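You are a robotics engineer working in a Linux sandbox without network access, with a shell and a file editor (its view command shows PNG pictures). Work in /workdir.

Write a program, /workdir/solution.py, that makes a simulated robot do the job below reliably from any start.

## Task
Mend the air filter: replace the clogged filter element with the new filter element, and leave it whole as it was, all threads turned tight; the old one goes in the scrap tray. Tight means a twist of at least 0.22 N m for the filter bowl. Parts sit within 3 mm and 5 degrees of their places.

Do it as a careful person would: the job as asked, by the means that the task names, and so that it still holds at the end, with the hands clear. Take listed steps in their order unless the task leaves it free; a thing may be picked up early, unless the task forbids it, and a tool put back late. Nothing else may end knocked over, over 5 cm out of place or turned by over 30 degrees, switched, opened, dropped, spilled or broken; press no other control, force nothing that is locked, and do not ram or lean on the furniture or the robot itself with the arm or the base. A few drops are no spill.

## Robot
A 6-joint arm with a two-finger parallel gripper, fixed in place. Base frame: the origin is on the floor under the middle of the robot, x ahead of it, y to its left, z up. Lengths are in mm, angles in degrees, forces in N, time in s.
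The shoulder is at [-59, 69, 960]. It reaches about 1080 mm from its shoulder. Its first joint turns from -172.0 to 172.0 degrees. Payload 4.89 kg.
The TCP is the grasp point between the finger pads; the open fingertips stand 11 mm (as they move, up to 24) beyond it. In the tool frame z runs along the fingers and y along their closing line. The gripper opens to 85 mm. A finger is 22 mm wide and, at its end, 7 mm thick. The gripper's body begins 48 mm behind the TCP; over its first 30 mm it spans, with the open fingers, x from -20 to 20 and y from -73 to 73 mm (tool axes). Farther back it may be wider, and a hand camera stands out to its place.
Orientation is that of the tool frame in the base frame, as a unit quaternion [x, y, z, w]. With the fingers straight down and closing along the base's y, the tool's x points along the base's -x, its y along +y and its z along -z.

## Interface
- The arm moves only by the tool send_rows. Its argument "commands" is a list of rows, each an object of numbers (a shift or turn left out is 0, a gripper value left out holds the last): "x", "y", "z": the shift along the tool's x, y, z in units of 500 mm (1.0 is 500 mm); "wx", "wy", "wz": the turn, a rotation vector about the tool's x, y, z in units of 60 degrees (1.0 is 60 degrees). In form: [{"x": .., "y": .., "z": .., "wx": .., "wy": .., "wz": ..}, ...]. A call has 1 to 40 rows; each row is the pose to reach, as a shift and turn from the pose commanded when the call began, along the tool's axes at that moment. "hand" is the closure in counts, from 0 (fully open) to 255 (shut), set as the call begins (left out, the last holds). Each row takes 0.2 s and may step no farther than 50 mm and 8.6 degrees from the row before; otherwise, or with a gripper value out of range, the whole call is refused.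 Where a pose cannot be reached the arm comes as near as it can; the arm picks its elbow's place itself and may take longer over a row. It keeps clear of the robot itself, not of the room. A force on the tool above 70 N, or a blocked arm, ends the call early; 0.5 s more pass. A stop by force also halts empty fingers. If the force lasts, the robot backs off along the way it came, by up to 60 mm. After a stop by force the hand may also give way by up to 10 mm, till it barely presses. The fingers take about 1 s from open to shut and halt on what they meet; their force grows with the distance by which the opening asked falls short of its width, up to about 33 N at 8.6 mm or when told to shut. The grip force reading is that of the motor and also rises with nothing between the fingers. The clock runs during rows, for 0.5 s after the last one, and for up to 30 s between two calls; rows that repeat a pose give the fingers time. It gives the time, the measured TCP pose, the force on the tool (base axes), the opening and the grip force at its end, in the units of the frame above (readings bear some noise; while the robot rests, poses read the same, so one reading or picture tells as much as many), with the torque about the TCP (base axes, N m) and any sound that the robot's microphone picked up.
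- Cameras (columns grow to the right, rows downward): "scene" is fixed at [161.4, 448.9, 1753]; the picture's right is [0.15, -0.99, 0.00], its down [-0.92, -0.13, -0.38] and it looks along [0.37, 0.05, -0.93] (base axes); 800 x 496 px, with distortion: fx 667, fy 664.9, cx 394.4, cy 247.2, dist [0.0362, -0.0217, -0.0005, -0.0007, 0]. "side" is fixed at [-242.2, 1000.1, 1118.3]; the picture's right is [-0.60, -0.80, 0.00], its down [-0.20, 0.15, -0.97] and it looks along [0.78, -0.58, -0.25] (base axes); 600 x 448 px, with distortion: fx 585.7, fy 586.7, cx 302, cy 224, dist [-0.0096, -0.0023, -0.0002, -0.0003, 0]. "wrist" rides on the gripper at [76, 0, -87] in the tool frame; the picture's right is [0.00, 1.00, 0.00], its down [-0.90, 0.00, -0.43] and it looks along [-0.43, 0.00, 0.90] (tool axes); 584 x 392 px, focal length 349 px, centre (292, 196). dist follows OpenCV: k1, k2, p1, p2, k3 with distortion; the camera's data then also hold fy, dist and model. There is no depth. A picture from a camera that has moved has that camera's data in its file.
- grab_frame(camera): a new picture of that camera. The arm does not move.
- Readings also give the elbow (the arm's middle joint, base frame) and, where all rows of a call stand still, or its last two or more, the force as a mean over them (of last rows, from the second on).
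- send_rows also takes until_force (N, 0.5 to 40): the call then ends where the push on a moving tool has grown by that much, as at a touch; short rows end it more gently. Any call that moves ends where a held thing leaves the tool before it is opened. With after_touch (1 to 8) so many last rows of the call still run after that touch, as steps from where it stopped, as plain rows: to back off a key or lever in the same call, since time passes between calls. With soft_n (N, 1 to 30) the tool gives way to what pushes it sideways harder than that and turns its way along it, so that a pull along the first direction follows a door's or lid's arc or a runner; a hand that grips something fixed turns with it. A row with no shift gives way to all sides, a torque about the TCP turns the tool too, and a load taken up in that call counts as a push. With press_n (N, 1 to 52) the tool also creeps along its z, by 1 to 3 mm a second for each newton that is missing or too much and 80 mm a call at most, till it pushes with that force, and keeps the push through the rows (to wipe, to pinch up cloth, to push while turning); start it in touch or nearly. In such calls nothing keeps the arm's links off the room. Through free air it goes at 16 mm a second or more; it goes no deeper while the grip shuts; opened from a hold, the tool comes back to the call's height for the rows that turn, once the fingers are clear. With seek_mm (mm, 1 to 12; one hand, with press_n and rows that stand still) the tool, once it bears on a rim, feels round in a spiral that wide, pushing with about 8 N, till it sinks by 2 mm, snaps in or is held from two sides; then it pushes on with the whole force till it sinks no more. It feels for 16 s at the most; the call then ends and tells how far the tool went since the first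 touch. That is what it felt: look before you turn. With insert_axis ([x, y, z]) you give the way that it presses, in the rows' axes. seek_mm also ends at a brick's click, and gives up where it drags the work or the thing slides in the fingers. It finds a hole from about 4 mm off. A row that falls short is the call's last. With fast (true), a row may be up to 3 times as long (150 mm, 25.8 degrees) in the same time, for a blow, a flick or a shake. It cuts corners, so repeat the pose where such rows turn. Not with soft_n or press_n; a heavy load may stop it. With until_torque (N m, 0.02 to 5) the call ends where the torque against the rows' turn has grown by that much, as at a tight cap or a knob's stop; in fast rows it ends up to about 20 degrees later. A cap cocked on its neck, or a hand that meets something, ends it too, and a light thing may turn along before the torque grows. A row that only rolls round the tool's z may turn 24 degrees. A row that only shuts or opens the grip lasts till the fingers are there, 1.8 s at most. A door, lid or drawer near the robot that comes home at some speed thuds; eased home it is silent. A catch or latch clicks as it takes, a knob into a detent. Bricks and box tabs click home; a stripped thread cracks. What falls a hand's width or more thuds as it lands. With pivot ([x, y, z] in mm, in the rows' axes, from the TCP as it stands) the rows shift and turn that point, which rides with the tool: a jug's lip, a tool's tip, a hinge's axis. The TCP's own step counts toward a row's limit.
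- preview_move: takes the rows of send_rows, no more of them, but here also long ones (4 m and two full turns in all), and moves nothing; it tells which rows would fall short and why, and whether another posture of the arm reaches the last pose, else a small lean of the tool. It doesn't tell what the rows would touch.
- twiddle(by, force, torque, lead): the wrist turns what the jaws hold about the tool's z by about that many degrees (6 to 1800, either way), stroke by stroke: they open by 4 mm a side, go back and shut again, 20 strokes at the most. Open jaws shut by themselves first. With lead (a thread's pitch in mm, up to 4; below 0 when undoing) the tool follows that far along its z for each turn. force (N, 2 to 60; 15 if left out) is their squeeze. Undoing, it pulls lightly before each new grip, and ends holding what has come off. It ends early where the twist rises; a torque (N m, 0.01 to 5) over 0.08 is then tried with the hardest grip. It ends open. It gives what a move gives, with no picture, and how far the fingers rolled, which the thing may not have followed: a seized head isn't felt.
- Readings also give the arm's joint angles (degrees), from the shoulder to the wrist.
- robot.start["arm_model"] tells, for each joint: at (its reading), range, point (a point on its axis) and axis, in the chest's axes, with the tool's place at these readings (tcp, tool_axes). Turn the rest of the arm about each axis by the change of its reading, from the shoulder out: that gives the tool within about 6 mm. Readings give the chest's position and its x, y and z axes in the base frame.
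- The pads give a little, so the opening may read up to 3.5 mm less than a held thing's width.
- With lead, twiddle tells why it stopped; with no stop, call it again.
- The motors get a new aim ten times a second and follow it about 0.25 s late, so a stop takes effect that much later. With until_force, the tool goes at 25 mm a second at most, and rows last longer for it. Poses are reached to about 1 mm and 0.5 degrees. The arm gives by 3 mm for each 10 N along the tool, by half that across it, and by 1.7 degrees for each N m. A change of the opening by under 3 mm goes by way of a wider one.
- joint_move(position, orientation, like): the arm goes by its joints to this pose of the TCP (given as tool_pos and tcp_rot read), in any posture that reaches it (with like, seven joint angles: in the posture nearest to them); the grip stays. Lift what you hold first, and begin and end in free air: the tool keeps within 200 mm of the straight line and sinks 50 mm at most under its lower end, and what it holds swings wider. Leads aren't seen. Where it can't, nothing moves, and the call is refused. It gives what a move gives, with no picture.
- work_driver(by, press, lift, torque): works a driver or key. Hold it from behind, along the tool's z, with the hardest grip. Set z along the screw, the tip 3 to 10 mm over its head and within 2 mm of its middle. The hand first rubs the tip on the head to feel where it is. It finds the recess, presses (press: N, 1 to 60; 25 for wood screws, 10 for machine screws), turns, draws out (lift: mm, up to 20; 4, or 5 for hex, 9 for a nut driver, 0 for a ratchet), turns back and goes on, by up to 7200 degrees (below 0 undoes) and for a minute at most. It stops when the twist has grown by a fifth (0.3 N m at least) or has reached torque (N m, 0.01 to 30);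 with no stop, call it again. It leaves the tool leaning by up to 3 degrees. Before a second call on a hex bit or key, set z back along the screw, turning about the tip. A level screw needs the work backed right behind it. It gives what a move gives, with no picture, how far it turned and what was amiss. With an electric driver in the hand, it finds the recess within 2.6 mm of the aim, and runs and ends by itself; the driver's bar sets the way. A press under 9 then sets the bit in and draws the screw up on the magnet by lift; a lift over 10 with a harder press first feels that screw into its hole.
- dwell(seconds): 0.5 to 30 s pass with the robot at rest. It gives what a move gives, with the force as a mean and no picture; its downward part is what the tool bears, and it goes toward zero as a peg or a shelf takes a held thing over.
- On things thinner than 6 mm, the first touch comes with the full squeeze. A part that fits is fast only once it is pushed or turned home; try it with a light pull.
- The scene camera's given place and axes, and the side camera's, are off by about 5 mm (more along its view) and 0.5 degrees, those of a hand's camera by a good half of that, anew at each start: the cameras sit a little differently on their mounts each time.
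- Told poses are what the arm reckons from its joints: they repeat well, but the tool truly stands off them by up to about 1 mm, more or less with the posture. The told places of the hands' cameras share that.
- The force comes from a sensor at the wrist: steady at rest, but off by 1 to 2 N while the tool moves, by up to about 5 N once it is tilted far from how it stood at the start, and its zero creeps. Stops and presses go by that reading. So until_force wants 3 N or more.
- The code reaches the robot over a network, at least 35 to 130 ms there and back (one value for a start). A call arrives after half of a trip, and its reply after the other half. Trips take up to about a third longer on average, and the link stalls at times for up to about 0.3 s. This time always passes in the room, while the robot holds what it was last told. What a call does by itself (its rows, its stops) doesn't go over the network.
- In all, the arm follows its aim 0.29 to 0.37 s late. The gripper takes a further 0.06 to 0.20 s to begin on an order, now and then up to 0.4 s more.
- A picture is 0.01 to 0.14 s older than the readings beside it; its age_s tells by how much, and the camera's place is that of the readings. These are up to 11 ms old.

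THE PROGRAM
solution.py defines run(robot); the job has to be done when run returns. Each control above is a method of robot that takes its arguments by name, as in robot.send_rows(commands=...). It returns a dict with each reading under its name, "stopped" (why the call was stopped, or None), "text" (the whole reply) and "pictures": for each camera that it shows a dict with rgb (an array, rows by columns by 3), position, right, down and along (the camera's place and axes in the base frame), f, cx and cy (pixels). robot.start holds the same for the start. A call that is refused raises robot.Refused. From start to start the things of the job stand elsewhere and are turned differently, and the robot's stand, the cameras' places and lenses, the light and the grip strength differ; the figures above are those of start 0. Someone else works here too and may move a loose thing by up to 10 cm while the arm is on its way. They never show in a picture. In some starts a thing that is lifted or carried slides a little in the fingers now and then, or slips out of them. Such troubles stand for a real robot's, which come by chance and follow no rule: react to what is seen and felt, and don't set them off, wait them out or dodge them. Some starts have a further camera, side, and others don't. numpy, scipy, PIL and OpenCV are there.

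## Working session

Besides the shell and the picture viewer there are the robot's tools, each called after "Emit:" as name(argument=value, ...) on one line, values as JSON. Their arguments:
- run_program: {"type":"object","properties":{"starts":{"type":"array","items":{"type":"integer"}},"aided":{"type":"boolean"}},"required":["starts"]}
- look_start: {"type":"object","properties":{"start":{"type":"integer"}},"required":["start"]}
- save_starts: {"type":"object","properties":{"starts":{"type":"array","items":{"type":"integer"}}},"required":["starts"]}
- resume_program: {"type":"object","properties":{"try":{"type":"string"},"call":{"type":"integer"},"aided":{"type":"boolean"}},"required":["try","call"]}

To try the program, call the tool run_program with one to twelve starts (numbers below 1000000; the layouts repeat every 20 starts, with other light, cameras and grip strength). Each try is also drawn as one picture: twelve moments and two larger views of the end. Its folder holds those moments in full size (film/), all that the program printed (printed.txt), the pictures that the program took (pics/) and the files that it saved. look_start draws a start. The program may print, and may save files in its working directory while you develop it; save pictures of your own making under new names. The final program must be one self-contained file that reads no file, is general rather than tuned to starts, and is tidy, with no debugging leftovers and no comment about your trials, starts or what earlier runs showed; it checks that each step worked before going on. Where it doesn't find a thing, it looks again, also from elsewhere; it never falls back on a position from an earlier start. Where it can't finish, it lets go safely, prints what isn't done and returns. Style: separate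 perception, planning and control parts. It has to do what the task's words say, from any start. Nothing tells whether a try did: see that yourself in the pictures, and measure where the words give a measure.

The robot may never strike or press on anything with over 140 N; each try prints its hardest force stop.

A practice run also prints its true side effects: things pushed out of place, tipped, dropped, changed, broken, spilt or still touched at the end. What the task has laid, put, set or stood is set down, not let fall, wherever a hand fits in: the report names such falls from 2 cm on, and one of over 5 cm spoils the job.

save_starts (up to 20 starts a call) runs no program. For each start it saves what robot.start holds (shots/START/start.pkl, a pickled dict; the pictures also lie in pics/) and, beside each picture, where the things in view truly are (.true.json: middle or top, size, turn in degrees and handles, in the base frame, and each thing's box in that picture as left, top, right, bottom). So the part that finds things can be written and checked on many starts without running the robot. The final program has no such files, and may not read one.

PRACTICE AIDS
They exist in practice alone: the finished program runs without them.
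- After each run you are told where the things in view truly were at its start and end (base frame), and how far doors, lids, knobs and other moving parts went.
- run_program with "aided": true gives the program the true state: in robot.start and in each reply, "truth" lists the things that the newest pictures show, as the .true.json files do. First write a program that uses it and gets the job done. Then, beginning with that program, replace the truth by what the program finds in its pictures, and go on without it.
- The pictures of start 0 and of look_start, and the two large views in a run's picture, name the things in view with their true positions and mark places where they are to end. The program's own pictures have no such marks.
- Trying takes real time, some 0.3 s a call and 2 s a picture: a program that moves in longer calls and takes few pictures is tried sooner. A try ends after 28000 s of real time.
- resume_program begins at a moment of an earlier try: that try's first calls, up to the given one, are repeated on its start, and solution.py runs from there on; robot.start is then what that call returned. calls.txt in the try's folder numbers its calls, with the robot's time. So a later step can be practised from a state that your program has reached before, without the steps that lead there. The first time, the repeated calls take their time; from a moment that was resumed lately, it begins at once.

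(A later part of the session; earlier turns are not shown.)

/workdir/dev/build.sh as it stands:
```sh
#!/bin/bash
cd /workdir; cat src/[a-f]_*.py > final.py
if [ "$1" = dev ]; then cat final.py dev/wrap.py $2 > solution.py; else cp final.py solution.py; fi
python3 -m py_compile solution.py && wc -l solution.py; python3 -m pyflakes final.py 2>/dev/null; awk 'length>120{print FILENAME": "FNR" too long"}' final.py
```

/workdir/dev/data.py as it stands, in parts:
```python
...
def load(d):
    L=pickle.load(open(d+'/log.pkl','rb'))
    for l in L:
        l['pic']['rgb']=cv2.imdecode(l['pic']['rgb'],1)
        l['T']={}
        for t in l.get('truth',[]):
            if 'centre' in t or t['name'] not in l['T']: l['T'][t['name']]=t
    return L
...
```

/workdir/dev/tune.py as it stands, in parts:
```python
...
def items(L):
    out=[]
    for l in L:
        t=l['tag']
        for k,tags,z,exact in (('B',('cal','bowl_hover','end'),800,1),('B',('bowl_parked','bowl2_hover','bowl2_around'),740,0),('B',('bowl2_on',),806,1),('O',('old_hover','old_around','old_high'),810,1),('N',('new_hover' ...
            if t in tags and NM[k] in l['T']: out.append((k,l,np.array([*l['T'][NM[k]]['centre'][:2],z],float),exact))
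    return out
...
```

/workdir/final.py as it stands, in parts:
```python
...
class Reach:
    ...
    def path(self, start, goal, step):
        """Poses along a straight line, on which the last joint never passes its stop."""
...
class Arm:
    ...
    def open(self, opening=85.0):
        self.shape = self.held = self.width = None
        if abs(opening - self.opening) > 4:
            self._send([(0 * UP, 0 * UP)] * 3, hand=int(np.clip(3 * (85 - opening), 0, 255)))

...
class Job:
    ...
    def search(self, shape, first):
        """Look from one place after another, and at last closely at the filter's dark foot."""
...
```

```bash
cd /workdir && grep -n -B22 -A24 'did not get round the new' runs/020_start63/trace.txt | cut -c1-220; ls runs/022_start163; head -5 runs/022_start163/calls.txt
```

```text
156-260 scrap_old_element/set_down/lower/feel/send_rows n=19 p=[315.3, 668.7, 783.6] j6=0.2 F=[0.4, 0.7, 0.2] Tz=0.02 w=29.6 ['stopped in row 15: the force on the tool changed by as much as was ask']
157-PIC 25 scrap_old_element/set_down/check_hold/look {'newt': ([543.0, 622.0, 764.0], 0), 'filb': ([390.0, 345.0, 787.0], 0), 'clo ': ([315.0, 670.0, 764.0], 0)}
158-    find_held clogged element: foot [315.4 669.1 743.7] tilt 0.2 score 0.72 err [ 0.3 -1.  -0.3] 0.5s
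159-263 scrap_old_element/set_down/open/send_rows n=3 p=[315.3, 668.7, 783.6] j6=0.2 F=[0.6, 0.9, 0.1] Tz=0.01 w=57.2 
160-265 scrap_old_element/locate/look_at/travel/move/send_rows n=7 p=[314.2, 667.2, 892.8] j6=0.3 F=[0.6, 0.2, -1.1] Tz=0.0 w=57.2 
161-267 scrap_old_element/locate/look_at/open/send_rows n=3 p=[314.3, 667.2, 892.8] j6=0.3 F=[0.8, 0.3, -0.8] Tz=0.0 w=85.2 
162-PIC 26 scrap_old_element/locate/look_at/look {'newt': ([543.0, 622.0, 764.0], 0), 'filb': ([390.0, 345.0, 787.0], 0), 'clo ': ([315.0, 670.0, 764.0], 0)}
163-    find_parts clogged element: foot [315.1 668.9 744.8] tilt 0.2 score 0.64 err [ 0.1 -1.1  0.8] 0.6s
164-## Next: fit the new element.
165-270 mount_part/fetch/locate/look_at/travel/move/send_rows n=8 p=[542.5, 619.1, 891.4] j6=0.1 F=[0.4, 0.8, -0.8] Tz=0.02 w=85.2 
166-PIC 27 mount_part/fetch/locate/look_at/look {'newt': ([543.0, 622.0, 764.0], 0), 'filb': ([390.0, 345.0, 787.0], 0), 'clo ': ([315.0, 670.0, 764.0], 0)}
167-    find_parts new element: foot [543.1 620.8 743.7] tilt 0.0 score 0.67 err [ 0.1 -1.2 -0.3] 0.6s
168-274 mount_part/fetch/take/enclose/travel/feel/send_rows n=6 p=[542.9, 621.6, 847.3] j6=0.1 F=[0.9, -0.2, -0.6] Tz=0.03 w=85.2 
169-276 mount_part/fetch/take/enclose/open/send_rows n=3 p=[542.8, 621.6, 847.3] j6=0.2 F=[0.7, 0.3, -0.2] Tz=0.02 w=62.4 
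170-PIC 28 mount_part/fetch/take/enclose/look {'newt': ([543.0, 622.0, 764.0], 0), 'filb': ([390.0, 345.0, 787.0], 0), 'clo ': ([315.0, 670.0, 764.0], 0)}
171-    find_parts new element: foot [543.1 620.9 743.4] tilt 0.0 score 0.74 err [ 0.1 -1.1 -0.6] 0.3s
172-277 mount_part/fetch/take/enclose/settle/move/send_rows n=2 p=[543.3, 620.4, 846.2] j6=-0.1 F=[0.4, 0.8, -0.2] Tz=0.02 w=62.4 
173-278 mount_part/fetch/take/enclose/settle/move/send_rows n=2 p=[543.0, 621.8, 846.4] j6=-0.4 F=[0.8, 0.1, -0.8] Tz=0.03 w=62.4 
174-282 mount_part/fetch/take/enclose/feel/send_rows n=9 p=[543.1, 621.1, 787.0] j6=0.1 F=[0.6, 0.9, -0.1] Tz=0.02 w=62.4 
175-PIC 29 mount_part/fetch/take/enclose/look {'newt': ([499.0, 578.0, 764.0], 0), 'filb': ([390.0, 345.0, 787.0], 0), 'clo ': ([315.0, 670.0, 764.0], 0)}
176-    find_parts new element: None 0.0s
177-284 mount_part/fetch/take/enclose/move/send_rows n=5 p=[543.2, 620.0, 846.0] j6=0.0 F=[0.4, 0.7, -1.0] Tz=0.0 w=62.4 
178:## Setback: the fingers did not get round the new element.
179-## Next: fit the new element.
180-286 mount_part/fetch/locate/look_at/travel/move/send_rows n=4 p=[540.8, 619.3, 892.7] j6=0.1 F=[0.6, 0.5, -0.5] Tz=0.0 w=62.4 
181-287 mount_part/fetch/locate/look_at/open/send_rows n=3 p=[540.8, 619.3, 892.7] j6=0.1 F=[0.6, 0.2, -0.9] Tz=0.0 w=85.2 
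182-PIC 30 mount_part/fetch/locate/look_at/look {'newt': ([499.0, 578.0, 764.0], 0), 'filb': ([390.0, 345.0, 787.0], 0), 'clo ': ([315.0, 670.0, 764.0], 0)}
183-    find_parts new element: foot [497.8 577.7 746.2] tilt 0.0 score 0.62 err [-1.2 -0.3  2.2] 0.6s
184-290 mount_part/fetch/take/enclose/travel/move/send_rows n=3 p=[497.5, 577.6, 884.8] j6=-0.1 F=[1.0, 0.8, -0.1] Tz=0.01 w=85.2 
185-292 mount_part/fetch/take/enclose/travel/feel/send_rows n=5 p=[498.2, 577.8, 849.3] j6=-0.1 F=[0.6, 0.5, -0.6] Tz=0.01 w=85.2 
186-294 mount_part/fetch/take/enclose/open/send_rows n=3 p=[498.2, 577.8, 849.3] j6=-0.1 F=[0.6, 0.4, -0.4] Tz=0.02 w=62.4 
187-PIC 31 mount_part/fetch/take/enclose/look {'newt': ([499.0, 578.0, 764.0], 0), 'filb': ([390.0, 345.0, 787.0], 0), 'clo ': ([315.0, 670.0, 764.0], 0)}
188-    find_parts new element: foot [498.5 577.6 743. ] tilt 0.0 score 0.71 err [-0.5 -0.4 -1. ] 0.4s
189-296 mount_part/fetch/take/enclose/travel/feel/send_rows n=2 p=[498.6, 577.9, 846.1] j6=-0.1 F=[0.6, 0.7, 0.0] Tz=0.03 w=62.4 
190-297 mount_part/fetch/take/enclose/settle/move/send_rows n=2 p=[498.6, 578.0, 846.1] j6=-0.1 F=[0.8, 0.7, -0.2] Tz=0.03 w=62.4 
191-298 mount_part/fetch/take/enclose/settle/move/send_rows n=2 p=[498.6, 576.9, 847.3] j6=-0.1 F=[0.6, 0.3, -0.4] Tz=0.01 w=62.4 
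192-301 mount_part/fetch/take/enclose/feel/send_rows n=9 p=[498.1, 577.4, 786.2] j6=-0.1 F=[1.0, 0.5, -0.2] Tz=0.03 w=62.4 
193-PIC 32 mount_part/fetch/take/enclose/look {'newt': ([499.0, 578.0, 764.0], 0), 'filb': ([390.0, 345.0, 787.0], 0), 'clo ': ([315.0, 670.0, 764.0], 0)}
194-    find_parts new element: foot [498.7 577.6 743. ] tilt 0.0 score 0.82 err [-0.3 -0.4 -1. ] 0.1s
195-304 mount_part/fetch/take/close/send_rows n=5 p=[498.1, 577.4, 786.3] j6=-0.1 F=[0.9, 0.7, 0.2] Tz=0.02 w=29.2 
196-306 mount_part/fetch/take/pull/feel/send_rows n=7 p=[497.9, 577.3, 793.4] j6=-0.1 F=[0.7, 0.9, -1.2] Tz=0.0 w=29.2 
197-308 mount_part/locate/look_at/travel/move/send_rows n=5 p=[497.9, 577.4, 904.5] j6=-0.1 F=[0.8, 0.9, -1.0] Tz=0.0 w=29.2 
198-310 mount_part/locate/look_at/travel/move/send_rows n=5 p=[405.0, 518.4, 957.7] j6=0.2 F=[1.0, 1.0, -0.9] Tz=0.0 w=29.2 
199-PIC 33 mount_part/locate/look_at/look {'newt': ([405.0, 520.0, 935.0], 0), 'filb': ([390.0, 345.0, 787.0], 0), 'clo ': ([315.0, 670.0, 764.0], 0)}
200-    find_parts post: foot [389.9 504.1 799.4] tilt 0.0 score 0.89 err  0.4s
201-312 mount_part/set_down/travel/move/send_rows n=3 p=[390.3, 503.8, 904.3] j6=0.2 F=[1.0, 0.3, -1.0] Tz=0.03 w=29.2 
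202-313 mount_part/set_down/travel/feel/send_rows n=2 p=[389.4, 504.6, 901.0] j6=0.3 F=[1.1, 0.6, -0.5] Tz=0.02 w=29.2 
calls.txt
film
film.png
pics
printed.txt
solution.py
1 11.5 s send_rows
2 13.9 s send_rows
3 14.0 s grab_frame
4 21.5 s send_rows
5 21.6 s grab_frame
```

View /workdir/runs/022_start268/film.png

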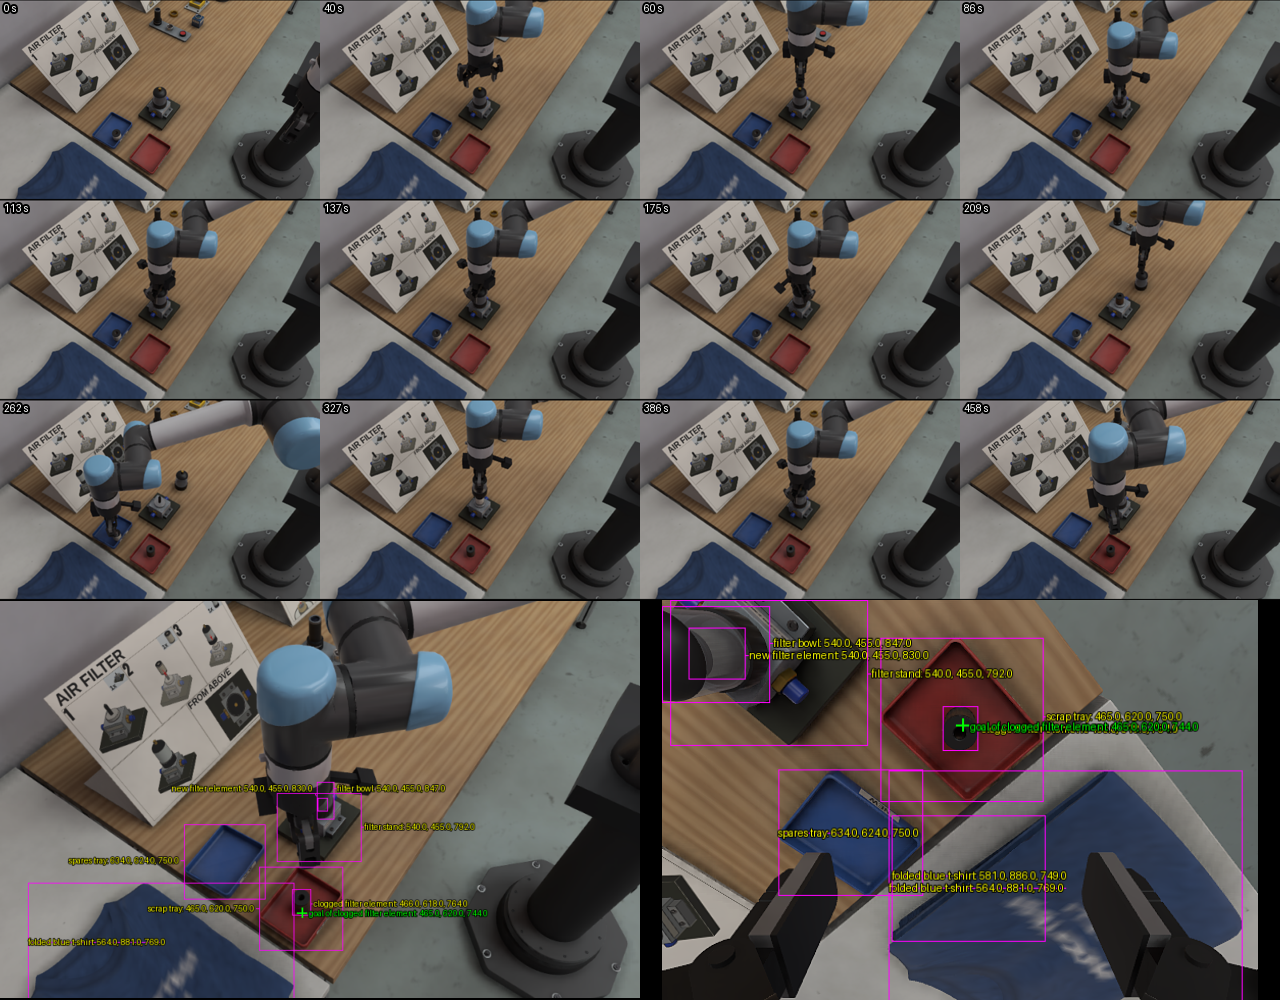

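```bash
cd /workdir && python3 - <<'EOF'
import pickle,glob,re,os
for r in sorted(glob.glob('runs/0*/log.pkl')):
    d=os.path.dirname(r)
    pr=open(d+'/printed.txt').read()
    if 'dropped' in pr or 'mended' not in pr: continue
    L=pickle.load(open(r,'rb'))
    b=[t for x in L for t in x['truth'] if t['name']=='filter bowl' and 'centre' in t]
    if not b: continue
    tr=open(d+'/trace.txt').read().split('\n')
    sd=[l for l in tr if 'mount_part/set_down/lower' in l][-1]
    ns=sum('unscrew/regrip/close' in l for l in tr); nt=sum('screw_home/regrip/close' in l for l in tr)
    last=[l for l in tr if 'nip_up' in l][-1]
    print(d, b[-1]['centre'], {k:v for k,v in b[-1].items() if k in('turn','yaw','turned')}, ns, nt, re.search(r'j6=\S+',sd).group(), re.search(r'j6=\S+',last).group(), re.search(r'tight at \S+',pr).group())
print(b[-1])
EOF
```

```text
Traceback (most recent call last):
  File "<stdin>", line 10, in <module>
IndexError: list index out of range
```

```bash
cd /workdir && python3 - <<'EOF'
import pickle,glob,re,os
for r in sorted(glob.glob('runs/0*/log.pkl')):
    d=os.path.dirname(r)
    pr=open(d+'/printed.txt').read()
    if 'dropped' in pr or 'mended' not in pr: continue
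    L=pickle.load(open(r,'rb'))
    b=[t for x in L for t in x['truth'] if t['name']=='filter bowl' and 'centre' in t]
    if not b: continue
    tr=open(d+'/trace.txt').read().split('\n')
    try:
        sd=[l for l in tr if 'mount_part/set_down' in l and 'stopped' in l][-1]
        last=[l for l in tr if 'nip_up' in l][-1]
    except IndexError:
        print(d,'?'); continue
    ns=sum('unscrew/regrip/close' in l for l in tr); nt=sum('screw_home/regrip/close' in l for l in tr)
    print(d, b[-1]['centre'], {k:v for k,v in b[-1].items() if k.startswith('turn') or k=='yaw'}, ns, nt, re.search(r'j6=\S+',sd).group(), re.search(r'j6=\S+',last).group(), re.search(r'tight at \S+',pr).group())
print(b[-1])
EOF
```

```text
runs/011_start25 [540.0, 555.0, 847.0] {'yaw': -178.0} 4 4 j6=0.1 j6=91.6 tight at 0.35
runs/012_start20 [540.0, 555.0, 847.0] {'yaw': 179.0} 4 4 j6=-0.1 j6=92.2 tight at 0.37
runs/012_start21 [440.0, 505.0, 847.0] {'yaw': 178.0} 4 4 j6=0.3 j6=91.7 tight at 0.36
runs/012_start22 [490.0, 505.0, 847.0] {'yaw': -179.0} 4 4 j6=0.3 j6=91.3 tight at 0.35
runs/012_start23 [390.0, 505.0, 847.0] {'yaw': -176.0} 4 4 j6=-5.0 j6=95.3 tight at 0.38
runs/012_start24 [390.0, 505.0, 847.0] {'yaw': -171.0} 4 4 j6=-0.3 j6=94.9 tight at 0.37
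runs/012_start26 [540.0, 505.0, 847.0] {'yaw': 178.0} 4 4 j6=0.1 j6=94.3 tight at 0.39
runs/012_start27 [440.0, 405.0, 847.0] {'yaw': 175.0} 4 4 j6=-5.1 j6=92.6 tight at 0.37
runs/012_start28 [540.0, 455.0, 847.0] {'yaw': 173.0} 4 4 j6=0.0 j6=93.8 tight at 0.41
runs/012_start29 [440.0, 505.0, 847.0] {'yaw': -177.0} 4 4 j6=0.0 j6=91.1 tight at 0.35
runs/012_start30 [440.0, 505.0, 847.0] {'yaw': 168.0} 4 4 j6=0.0 j6=106.6 tight at 0.36
runs/013_start31 [390.0, 505.0, 847.0] {'yaw': -179.0} 4 4 j6=0.1 j6=93.9 tight at 0.38
runs/013_start32 [440.0, 455.0, 847.0] {'yaw': -173.0} 4 4 j6=-4.8 j6=93.7 tight at 0.36
runs/013_start33 [440.0, 555.0, 847.0] {'yaw': 179.0} 4 4 j6=-0.1 j6=91.7 tight at 0.36
runs/013_start34 [605.0, -440.0, 847.0] {'yaw': 91.0} 4 4 j6=0.4 j6=91.0 tight at 0.36
runs/016_start37 [490.0, 505.0, 847.0] {'yaw': 179.0} 4 4 j6=0.1 j6=94.7 tight at 0.38
runs/016_start49 [440.0, 505.0, 847.0] {'yaw': -178.0} 4 4 j6=0.1 j6=93.0 tight at 0.37
runs/016_start50 [440.0, 505.0, 847.0] {'yaw': -179.0} 4 4 j6=0.0 j6=92.1 tight at 0.36
runs/016_start51 [390.0, 505.0, 847.0] {'yaw': 180.0} 4 4 j6=0.1 j6=95.1 tight at 0.37
runs/016_start52 [440.0, 455.0, 847.0] {'yaw': 177.0} 4 4 j6=0.2 j6=91.7 tight at 0.37
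runs/016_start53 [440.0, 555.0, 847.0] {'yaw': 178.0} 4 4 j6=0.0 j6=93.8 tight at 0.38
runs/016_start54 [605.0, -440.0, 847.0] {'yaw': 93.0} 4 4 j6=0.0 j6=92.2 tight at 0.36
runs/016_start55 [540.0, 455.0, 847.0] {'yaw': -178.0} 4 4 j6=-0.2 j6=93.4 tight at 0.36
runs/016_start56 [605.0, -440.0, 847.0] {'yaw': 89.0} 4 4 j6=0.0 j6=93.7 tight at 0.39
runs/016_start57 [490.0, 505.0, 847.0] {'yaw': -178.0} 4 4 j6=0.1 j6=92.5 tight at 0.36
runs/016_start58 [390.0, 555.0, 847.0] {'yaw': -175.0} 4 4 j6=0.1 j6=92.5 tight at 0.35
runs/016_start59 [390.0, 505.0, 847.0] {'yaw': 180.0} 4 4 j6=0.1 j6=94.7 tight at 0.38
{'name': 'filter bowl', 'centre': [390.0, 505.0, 847.0], 'size': [54.0, 54.0, 94.0], 'yaw': 180.0, 'tilt': 0, 'foot_top_z': [800.0, 894.0]}
```

```bash
cd /workdir && python3 - <<'EOF'
import json,glob,numpy as np
for s in (268,289,310):
    print('==',s)
    for f in sorted(glob.glob(f'runs/022_start{s}/pics/*wrist.json')):
        d=json.load(open(f))
        r=np.array(d['right']);a=np.array(d['along'])
        print(f.split('/')[-1][:3],np.round(d['position']).astype(int).tolist(),'right hdg',round(np.degrees(np.arctan2(r[1],r[0]))),end=' | ')
    print()
EOF
for s in 268 289 310; do echo; awk '{printf "%s:%s%s ", $1, $2, ($4=="grab_frame"?"G":"")}' runs/022_start$s/calls.txt; done
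```

```text
== 268
000 [73, 502, 1192] right hdg 90 | 005 [452, 392, 1183] right hdg 121 | 008 [474, 414, 1096] right hdg 122 | 011 [426, 385, 966] right hdg 122 | 015 [517, 441, 1039] right hdg 122 | 017 [523, 529, 1021] right hdg 12 | 020 [599, 407, 1021] right hdg -128 | 022 [446, 399, 1176] right hdg 122 | 025 [342, 305, 1174] right hdg 119 | 027 [446, 397, 1175] right hdg 122 | 030 [457, 647, 1166] right hdg 60 | 032 [446, 397, 1176] right hdg 122 | 035 [471, 413, 1062] right hdg 122 | 039 [474, 414, 1002] right hdg 122 | 044 [475, 415, 941] right hdg 122 | 111 [469, 266, 916] right hdg 112 | 115 [470, 267, 882] right hdg 112 | 121 [471, 413, 1045] right hdg 122 | 124 [474, 415, 996] right hdg 121 | 129 [475, 414, 936] right hdg 122 | 136 [426, 580, 962] right hdg 137 | 140 [411, 562, 900] right hdg 137 | 145 [413, 562, 871] right hdg 136 | 149 [409, 560, 980] right hdg 136 | 151 [540, 585, 979] right hdg 131 | 155 [542, 588, 933] right hdg 130 | 159 [542, 588, 874] right hdg 130 | 165 [492, 424, 1043] right hdg 122 | 168 [475, 415, 988] right hdg 122 | 172 [474, 415, 940] right hdg 122 | 177 [473, 412, 1045] right hdg 122 | 179 [463, 271, 1002] right hdg 108 | 182 [467, 273, 940] right hdg 108 | 187 [521, 227, 942] right hdg 101 | 191 [522, 228, 880] right hdg 101 | 196 [491, 426, 1053] right hdg 122 | 200 [475, 414, 1007] right hdg 122 | 204 [474, 414, 947] right hdg 122 | 208 [472, 414, 1068] right hdg 122 | 209 [472, 414, 1068] right hdg 122 | 213 [474, 414, 1006] right hdg 122 | 217 [474, 415, 947] right hdg 122 | 258 [505, 522, 942] right hdg 27 | 262 [409, 559, 955] right hdg 136 | 264 [409, 559, 980] right hdg 136 | 
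== 289
000 [474, 103, 1199] right hdg 90 | 005 [370, 426, 1173] right hdg 129 | 008 [380, 452, 1102] right hdg 130 | 011 [338, 414, 970] right hdg 131 | 015 [418, 483, 1044] right hdg 131 | 017 [411, 572, 1026] right hdg 21 | 020 [505, 463, 1026] right hdg -120 | 022 [359, 432, 1176] right hdg 131 | 025 [268, 327, 1175] right hdg 127 | 027 [358, 434, 1176] right hdg 131 | 030 [365, 712, 1168] right hdg 69 | 032 [356, 432, 1175] right hdg 131 | 035 [380, 453, 1062] right hdg 131 | 037 [383, 454, 1002] right hdg 131 | 041 [382, 455, 942] right hdg 131 | 096 [375, 305, 918] right hdg 120 | 102 [375, 305, 892] right hdg 120 | 108 [381, 452, 1046] right hdg 131 | 111 [383, 454, 996] right hdg 131 | 116 [383, 454, 937] right hdg 131 | 123 [334, 622, 962] right hdg 145 | 127 [323, 606, 902] right hdg 145 | 132 [322, 608, 871] right hdg 145 | 136 [320, 605, 980] right hdg 145 | 139 [433, 634, 967] right hdg 139 | 143 [455, 657, 934] right hdg 139 | 148 [455, 657, 874] right hdg 139 | 153 [398, 467, 1043] right hdg 131 | 156 [382, 455, 988] right hdg 131 | 161 [382, 455, 939] right hdg 131 | 165 [382, 452, 1046] right hdg 131 | 168 [369, 308, 1002] right hdg 117 | 170 [374, 310, 942] right hdg 117 | 173 [373, 310, 882] right hdg 117 | 179 [398, 469, 1053] right hdg 130 | 182 [382, 454, 1008] right hdg 130 | 186 [382, 456, 949] right hdg 130 | 191 [380, 453, 1069] right hdg 130 | 192 [380, 453, 1069] right hdg 130 | 194 [382, 454, 1007] right hdg 131 | 198 [383, 455, 948] right hdg 131 | 240 [466, 577, 942] right hdg -20 | 244 [320, 604, 955] right hdg 145 | 246 [320, 605, 981] right hdg 145 | 
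== 310
000 [4, 464, 1182] right hdg 90 | 005 [366, 433, 1165] right hdg 130 | 008 [385, 459, 1093] right hdg 131 | 011 [343, 422, 963] right hdg 131 | 015 [422, 492, 1037] right hdg 131 | 017 [416, 581, 1018] right hdg 21 | 020 [509, 471, 1019] right hdg -119 | 024 [356, 435, 1175] right hdg 131 | 026 [270, 328, 1177] right hdg 127 | 028 [358, 435, 1176] right hdg 131 | 031 [397, 684, 1176] right hdg 66 | 033 [357, 435, 1176] right hdg 131 | 035 [381, 454, 1062] right hdg 131 | 039 [382, 456, 1003] right hdg 131 | 044 [383, 456, 943] right hdg 131 | 098 [530, 435, 917] right hdg 121 | 103 [530, 434, 882] right hdg 121 | 108 [382, 454, 1046] right hdg 131 | 112 [382, 457, 997] right hdg 131 | 116 [382, 456, 936] right hdg 131 | 123 [334, 625, 963] right hdg 145 | 128 [321, 608, 901] right hdg 145 | 132 [322, 609, 870] right hdg 145 | 137 [320, 606, 980] right hdg 145 | 139 [441, 582, 980] right hdg 136 | 142 [444, 582, 934] right hdg 135 | 147 [465, 619, 935] right hdg 136 | 151 [464, 620, 874] right hdg 136 | 157 [397, 469, 1044] right hdg 131 | 160 [383, 456, 989] right hdg 131 | 164 [382, 456, 940] right hdg 131 | 169 [379, 455, 1045] right hdg 130 | 171 [529, 433, 1002] right hdg 121 | 174 [531, 434, 942] right hdg 121 | 179 [531, 435, 882] right hdg 121 | 184 [398, 470, 1053] right hdg 131 | 188 [383, 456, 1008] right hdg 131 | 192 [383, 456, 948] right hdg 131 | 197 [381, 455, 1070] right hdg 131 | 198 [381, 455, 1070] right hdg 131 | 201 [382, 456, 1007] right hdg 131 | 205 [383, 456, 948] right hdg 131 | 245 [393, 565, 942] right hdg 38 | 250 [320, 606, 956] right hdg 145 | 252 [320, 606, 980] right hdg 145 | 

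1:10.8 2:14.0 3:15.1 4:15.2G 5:22.1 6:22.2G 7:24.0 8:25.1 9:25.2G 10:26.3 11:28.7 12:28.8G 13:32.8 14:32.9G 15:39.9 16:40.0G 17:44.9 18:45.0G 19:46.7 20:46.9G 21:48.7 22:48.8G 23:55.0 24:55.1G 25:58.0 26:58.0G 27:60.2 28:60.3G 29:64.0 30:66.0 31:66.1G 32:67.7 33:68.8 34:72.2 35:72.3G 36:74.2 37:76.5 38:77.7 39:78.8 40:81.2 41:86.1 42:90.7 43:92.0 44:93.1 45:94.9 46:97.3 47:99.6 48:100.7 49:101.9 50:104.2 51:108.8 52:113.3 53:114.8 54:116.0 55:117.7 56:120.3 57:122.8 58:123.9 59:125.1 60:127.8 61:132.4 62:136.9 63:138.4 64:139.5 65:141.3 66:143.8 67:146.4 68:147.5 69:148.7 70:151.0 71:155.5 72:160.1 73:162.3 74:163.6 75:165.8 76:168.1 77:170.5 78:171.6 79:172.8 80:175.1 81:179.6 82:184.2 83:186.3 84:187.7 85:192.8 86:197.6 87:197.7G 88:199.5 89:200.7 90:204.5 91:204.7G 92:207.0 93:208.6 94:210.5 95:212.2 96:212.3G 97:215.7 98:217.7 99:217.8G 100:219.4 101:220.5 102:223.9 103:224.0G 104:226.7 105:228.8 106:230.2 107:232.3 108:234.4 109:234.6G 110:235.9 111:237.0 112:241.5 113:241.6G 114:243.3 115:244.5 116:248.1 117:248.2G 118:250.7 119:252.9 120:254.6 121:254.7G 122:257.1 123:257.3G 124:260.7 125:262.5 126:262.6G 127:264.4 128:265.6 129:268.9 130:269.0G 131:271.7 132:273.8 133:275.6 134:277.7 135:277.9G 136:279.7 137:280.9 138:281.0G 139:282.7 140:283.9 141:288.9 142:289.0G 143:291.4 144:293.6 145:295.5 146:295.6G 147:298.5 148:298.6G 149:302.6 150:304.0 151:304.1G 152:305.8 153:307.3 154:309.7 155:309.8G 156:311.2 157:312.3 158:315.7 159:315.8G 160:318.5 161:320.7 162:322.4 163:324.8 164:324.9G 165:326.9 166:328.1 167:328.2G 168:330.0 169:331.1 170:336.9 171:337.0G 172:339.6 173:341.9 174:343.5 175:343.6G 176:344.2G 177:348.1 178:349.4 179:349.5G 180:351.1 181:352.3 182:355.6 183:355.7G 184:357.4 185:359.9 186:361.1 187:362.2 188:364.6 189:369.9 190:374.5 191:376.2 192:378.6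 193:380.9 194:382.1 195:383.2 196:385.5 197:391.7 198:396.2 199:398.0 200:400.3 201:402.6 202:403.8 203:404.9 204:407.3 205:412.6 206:417.1 207:418.9 208:421.4 209:423.9 210:425.1 211:426.2 212:428.6 213:435.1 214:438.2 215:439.3 216:440.5 217:441.6 218:442.7 219:444.7 220:444.8G 221:446.5 222:450.5 223:454.1 224:454.2G 225:455.7 226:455.8G 227:458.1 
1:14.0 2:17.4 3:18.6 4:18.8G 5:25.8 6:25.9G 7:27.9 8:29.2 9:29.3G 10:30.6 11:33.0 12:33.1G 13:37.1 14:37.3G 15:44.3 16:44.5G 17:49.2 18:49.4G 19:51.3 20:51.5G 21:53.5 22:53.6G 23:59.7 24:59.8G 25:62.7 26:62.8G 27:65.0 28:65.2G 29:69.2 30:69.5G 31:71.2 32:74.6 33:74.8G 34:76.7 35:79.2 36:80.4 37:81.6 38:84.0 39:89.0 40:93.7 41:95.1 42:96.5 43:98.3 44:100.7 45:103.2 46:104.4 47:105.6 48:108.1 49:112.7 50:117.4 51:118.7 52:120.0 53:121.8 54:124.2 55:126.6 56:127.8 57:129.0 58:131.4 59:136.1 60:140.7 61:142.2 62:143.4 63:145.2 64:147.9 65:150.5 66:151.8 67:153.0 68:155.2 69:159.9 70:164.5 71:166.7 72:168.2 73:173.5 74:178.5 75:178.6G 76:180.6 77:181.8 78:183.0 79:186.9 80:187.1G 81:189.7 82:191.3 83:193.4 84:195.2 85:195.4G 86:198.8 87:200.6 88:200.8G 89:202.5 90:203.7 91:207.2 92:207.4G 93:210.1 94:212.4 95:213.8 96:216.1 97:218.2 98:218.4G 99:219.8 100:221.1 101:225.5 102:225.6G 103:227.5 104:228.7 105:232.4 106:232.5G 107:235.0 108:237.2 109:239.2 110:239.3G 111:242.1 112:242.2G 113:244.6 114:247.1 115:248.9 116:249.1G 117:250.7 118:251.9 119:255.4 120:255.5G 121:258.1 122:260.3 123:262.1 124:264.5 125:264.7G 126:266.7 127:267.9 128:268.0G 129:269.9 130:271.1 131:276.3 132:276.4G 133:278.8 134:281.0 135:283.0 136:283.2G 137:286.1 138:286.3G 139:290.6 140:290.8G 141:292.5 142:295.9 143:296.0G 144:298.8 145:301.0 146:302.8 147:305.1 148:305.2G 149:307.3 150:308.6 151:308.7G 152:310.6 153:311.8 154:317.7 155:317.8G 156:320.4 157:322.6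 158:324.3 159:324.4G 160:325.2G 161:329.4 162:329.5G 163:331.2 164:332.5 165:335.9 166:336.1G 167:338.0 168:340.5 169:341.7 170:342.9 171:345.4 172:350.0 173:354.6 174:356.9 175:359.3 176:361.7 177:362.9 178:364.2 179:366.6 180:371.2 181:375.9 182:378.1 183:380.7 184:383.4 185:384.6 186:385.9 187:388.4 188:393.0 189:397.6 190:399.5 191:402.1 192:404.8 193:406.0 194:407.2 195:409.6 196:414.3 197:418.9 198:420.2 199:421.4 200:422.7 201:423.9 202:426.1 203:426.2G 204:428.0 205:433.6 206:437.3 207:437.4G 208:439.0 209:439.2G 210:441.7 
1:10.3 2:13.2 3:14.3 4:14.4G 5:21.9 6:22.0G 7:23.7 8:24.8 9:24.9G 10:26.0 11:28.3 12:28.3G 13:32.2 14:32.3G 15:39.2 16:39.3G 17:41.2 18:45.1 19:45.2G 20:46.9 21:47.0G 22:48.7 23:48.8G 24:54.8 25:54.8G 26:57.6 27:57.7G 28:59.7 29:59.8G 30:63.5 31:64.8 32:64.9G 33:66.3 34:67.4 35:70.7 36:70.8G 37:72.8 38:75.3 39:76.4 40:77.5 41:79.8 42:84.7 43:89.2 44:90.5 45:91.6 46:93.3 47:95.8 48:98.3 49:99.4 50:100.5 51:102.8 52:107.3 53:111.8 54:113.2 55:114.2 56:116.0 57:118.5 58:121.0 59:122.1 60:123.2 61:125.5 62:130.0 63:134.5 64:135.8 65:137.0 66:138.7 67:141.2 68:143.7 69:144.8 70:145.9 71:148.0 72:152.5 73:157.0 74:159.1 75:160.4 76:165.5 77:170.3 78:170.3G 79:172.0 80:173.1 81:177.0 82:177.1G 83:179.6 84:181.1 85:183.0 86:184.6 87:184.6G 88:187.9 89:189.6 90:189.7G 91:191.1 92:192.2 93:195.5 94:195.6G 95:198.2 96:200.3 97:201.6 98:203.7 99:205.6 100:205.7G 101:206.9 102:208.0 103:212.4 104:212.5G 105:214.2 106:215.2 107:218.7 108:218.8G 109:221.3 110:223.4 111:225.3 112:225.3G 113:227.7 114:227.8G 115:231.3 116:233.2 117:233.3G 118:235.4 119:236.7 120:239.1 121:239.2G 122:240.9 123:242.0 124:245.3 125:245.4G 126:247.8 127:249.9 128:251.6 129:253.7 130:253.8G 131:255.7 132:256.8 133:256.8G 134:258.6 135:259.7 136:264.7 137:264.8G 138:267.1 139:269.2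 140:270.9 141:271.0G 142:273.6 143:273.6G 144:277.8 145:279.7 146:279.8G 147:281.7 148:283.0 149:286.3 150:286.4G 151:289.2 152:291.3 153:293.0 154:294.9 155:295.0G 156:296.9 157:298.1 158:298.1G 159:299.9 160:301.0 161:306.8 162:306.9G 163:309.4 164:311.7 165:313.4 166:313.4G 167:313.9G 168:317.8 169:319.1 170:319.1G 171:320.6 172:321.7 173:325.0 174:325.1G 175:326.7 176:329.2 177:330.3 178:331.4 179:333.7 180:338.2 181:343.1 182:344.8 183:347.3 184:349.8 185:350.9 186:352.0 187:354.3 188:360.4 189:364.9 190:366.6 191:368.9 192:371.2 193:372.3 194:373.4 195:375.8 196:381.9 197:386.4 198:388.1 199:390.4 200:392.8 201:393.9 202:395.0 203:397.5 204:402.2 205:405.3 206:406.4 207:407.5 208:408.6 209:410.5 210:410.5G 211:412.2 212:416.1 213:419.7 214:419.7G 215:421.2 216:421.2G 217:423.4 
```

```bash
cd /workdir && dev/build.sh dev
```

```text
1453 solution.py
```

Emit:
run_program(starts=[268,289], aided=true)

```text
start 268: the program ran to its end; ended at 421 s after 211 calls; force stops 0; side effects: none; picture: runs/023_start268/film.png
truly, at the start (base frame, mm): new filter element middle [602.0, 637.0, 764.0], turned 152.0 degrees; filter bowl middle [540.0, 455.0, 847.0], turned -90.0 degrees; clogged filter element middle [540.0, 455.0, 830.0], turned -90.0 degrees; scrap tray top [465.0, 620.0, 744.0], turned -90.0 degrees
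truly, at the end (base frame, mm): new filter element middle [540.0, 455.0, 830.0], turned 142.0 degrees; filter bowl middle [540.0, 455.0, 847.0], turned 174.0 degrees; clogged filter element middle [465.0, 618.0, 764.0], turned -89.0 degrees; scrap tray top [465.0, 620.0, 744.0], turned -90.0 degrees; scrap tray middle [465.0, 620.0, 750.0], turned -90.0 degrees; filter stand middle [540.0, 455.0, 792.0], turned -90.0 degrees; spares tray middle [634.0, 624.0, 750.0], turned -86.0 degrees; folded blue t-shirt middle [564.0, 881.0, 769.0], turned -89.0 degrees; folded blue t-shirt middle [581.0, 886.0, 749.0], turned -91.0 degrees
The bowl is tight at 0.38 N m.
The air filter is mended.

start 289: the program ran to its end; ended at 436 s after 213 calls; force stops 0; side effects: none; picture: runs/023_start289/film.png
truly, at the start (base frame, mm): new filter element middle [504.0, 716.0, 764.0], turned -23.0 degrees; filter bowl middle [440.0, 505.0, 847.0], turned -90.0 degrees; clogged filter element middle [440.0, 505.0, 830.0], turned -90.0 degrees; scrap tray top [365.0, 670.0, 744.0], turned -90.0 degrees; red filter middle [596.0, 80.0, 753.0], turned -90.0 degrees; camera body middle [580.0, -35.0, 766.0], turned -90.0 degrees; extension tube middle [670.0, 80.0, 756.0], turned -90.0 degrees; camera lens middle [744.0, 80.0, 789.0], turned -90.0 degrees; optics holder middle [670.0, 80.0, 745.0], turned -90.0 degrees; lock ring middle [720.0, -35.0, 746.0], turned -90.0 degrees
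truly, at the end (base frame, mm): new filter element middle [440.0, 505.0, 830.0], turned -34.0 degrees; filter bowl middle [440.0, 505.0, 847.0], turned -178.0 degrees; clogged filter element middle [366.0, 671.0, 764.0], turned -76.0 degrees; scrap tray top [365.0, 670.0, 744.0], turned -90.0 degrees; scrap tray middle [365.0, 670.0, 750.0], turned -90.0 degrees; spares tray middle [489.0, 676.0, 750.0], turned -95.0 degrees; filter stand middle [440.0, 505.0, 792.0], turned -90.0 degrees; folded blue t-shirt middle [463.0, 931.0, 769.0], turned -89.0 degrees; folded blue t-shirt middle [480.0, 936.0, 749.0], turned -91.0 degrees
The bowl is tight at 0.37 N m.
The air filter is mended.
```

```bash
cd /workdir && dev/build.sh && cmp solution.py runs/022_start100/solution.py && echo same
```

```text
1396 solution.py
same
```

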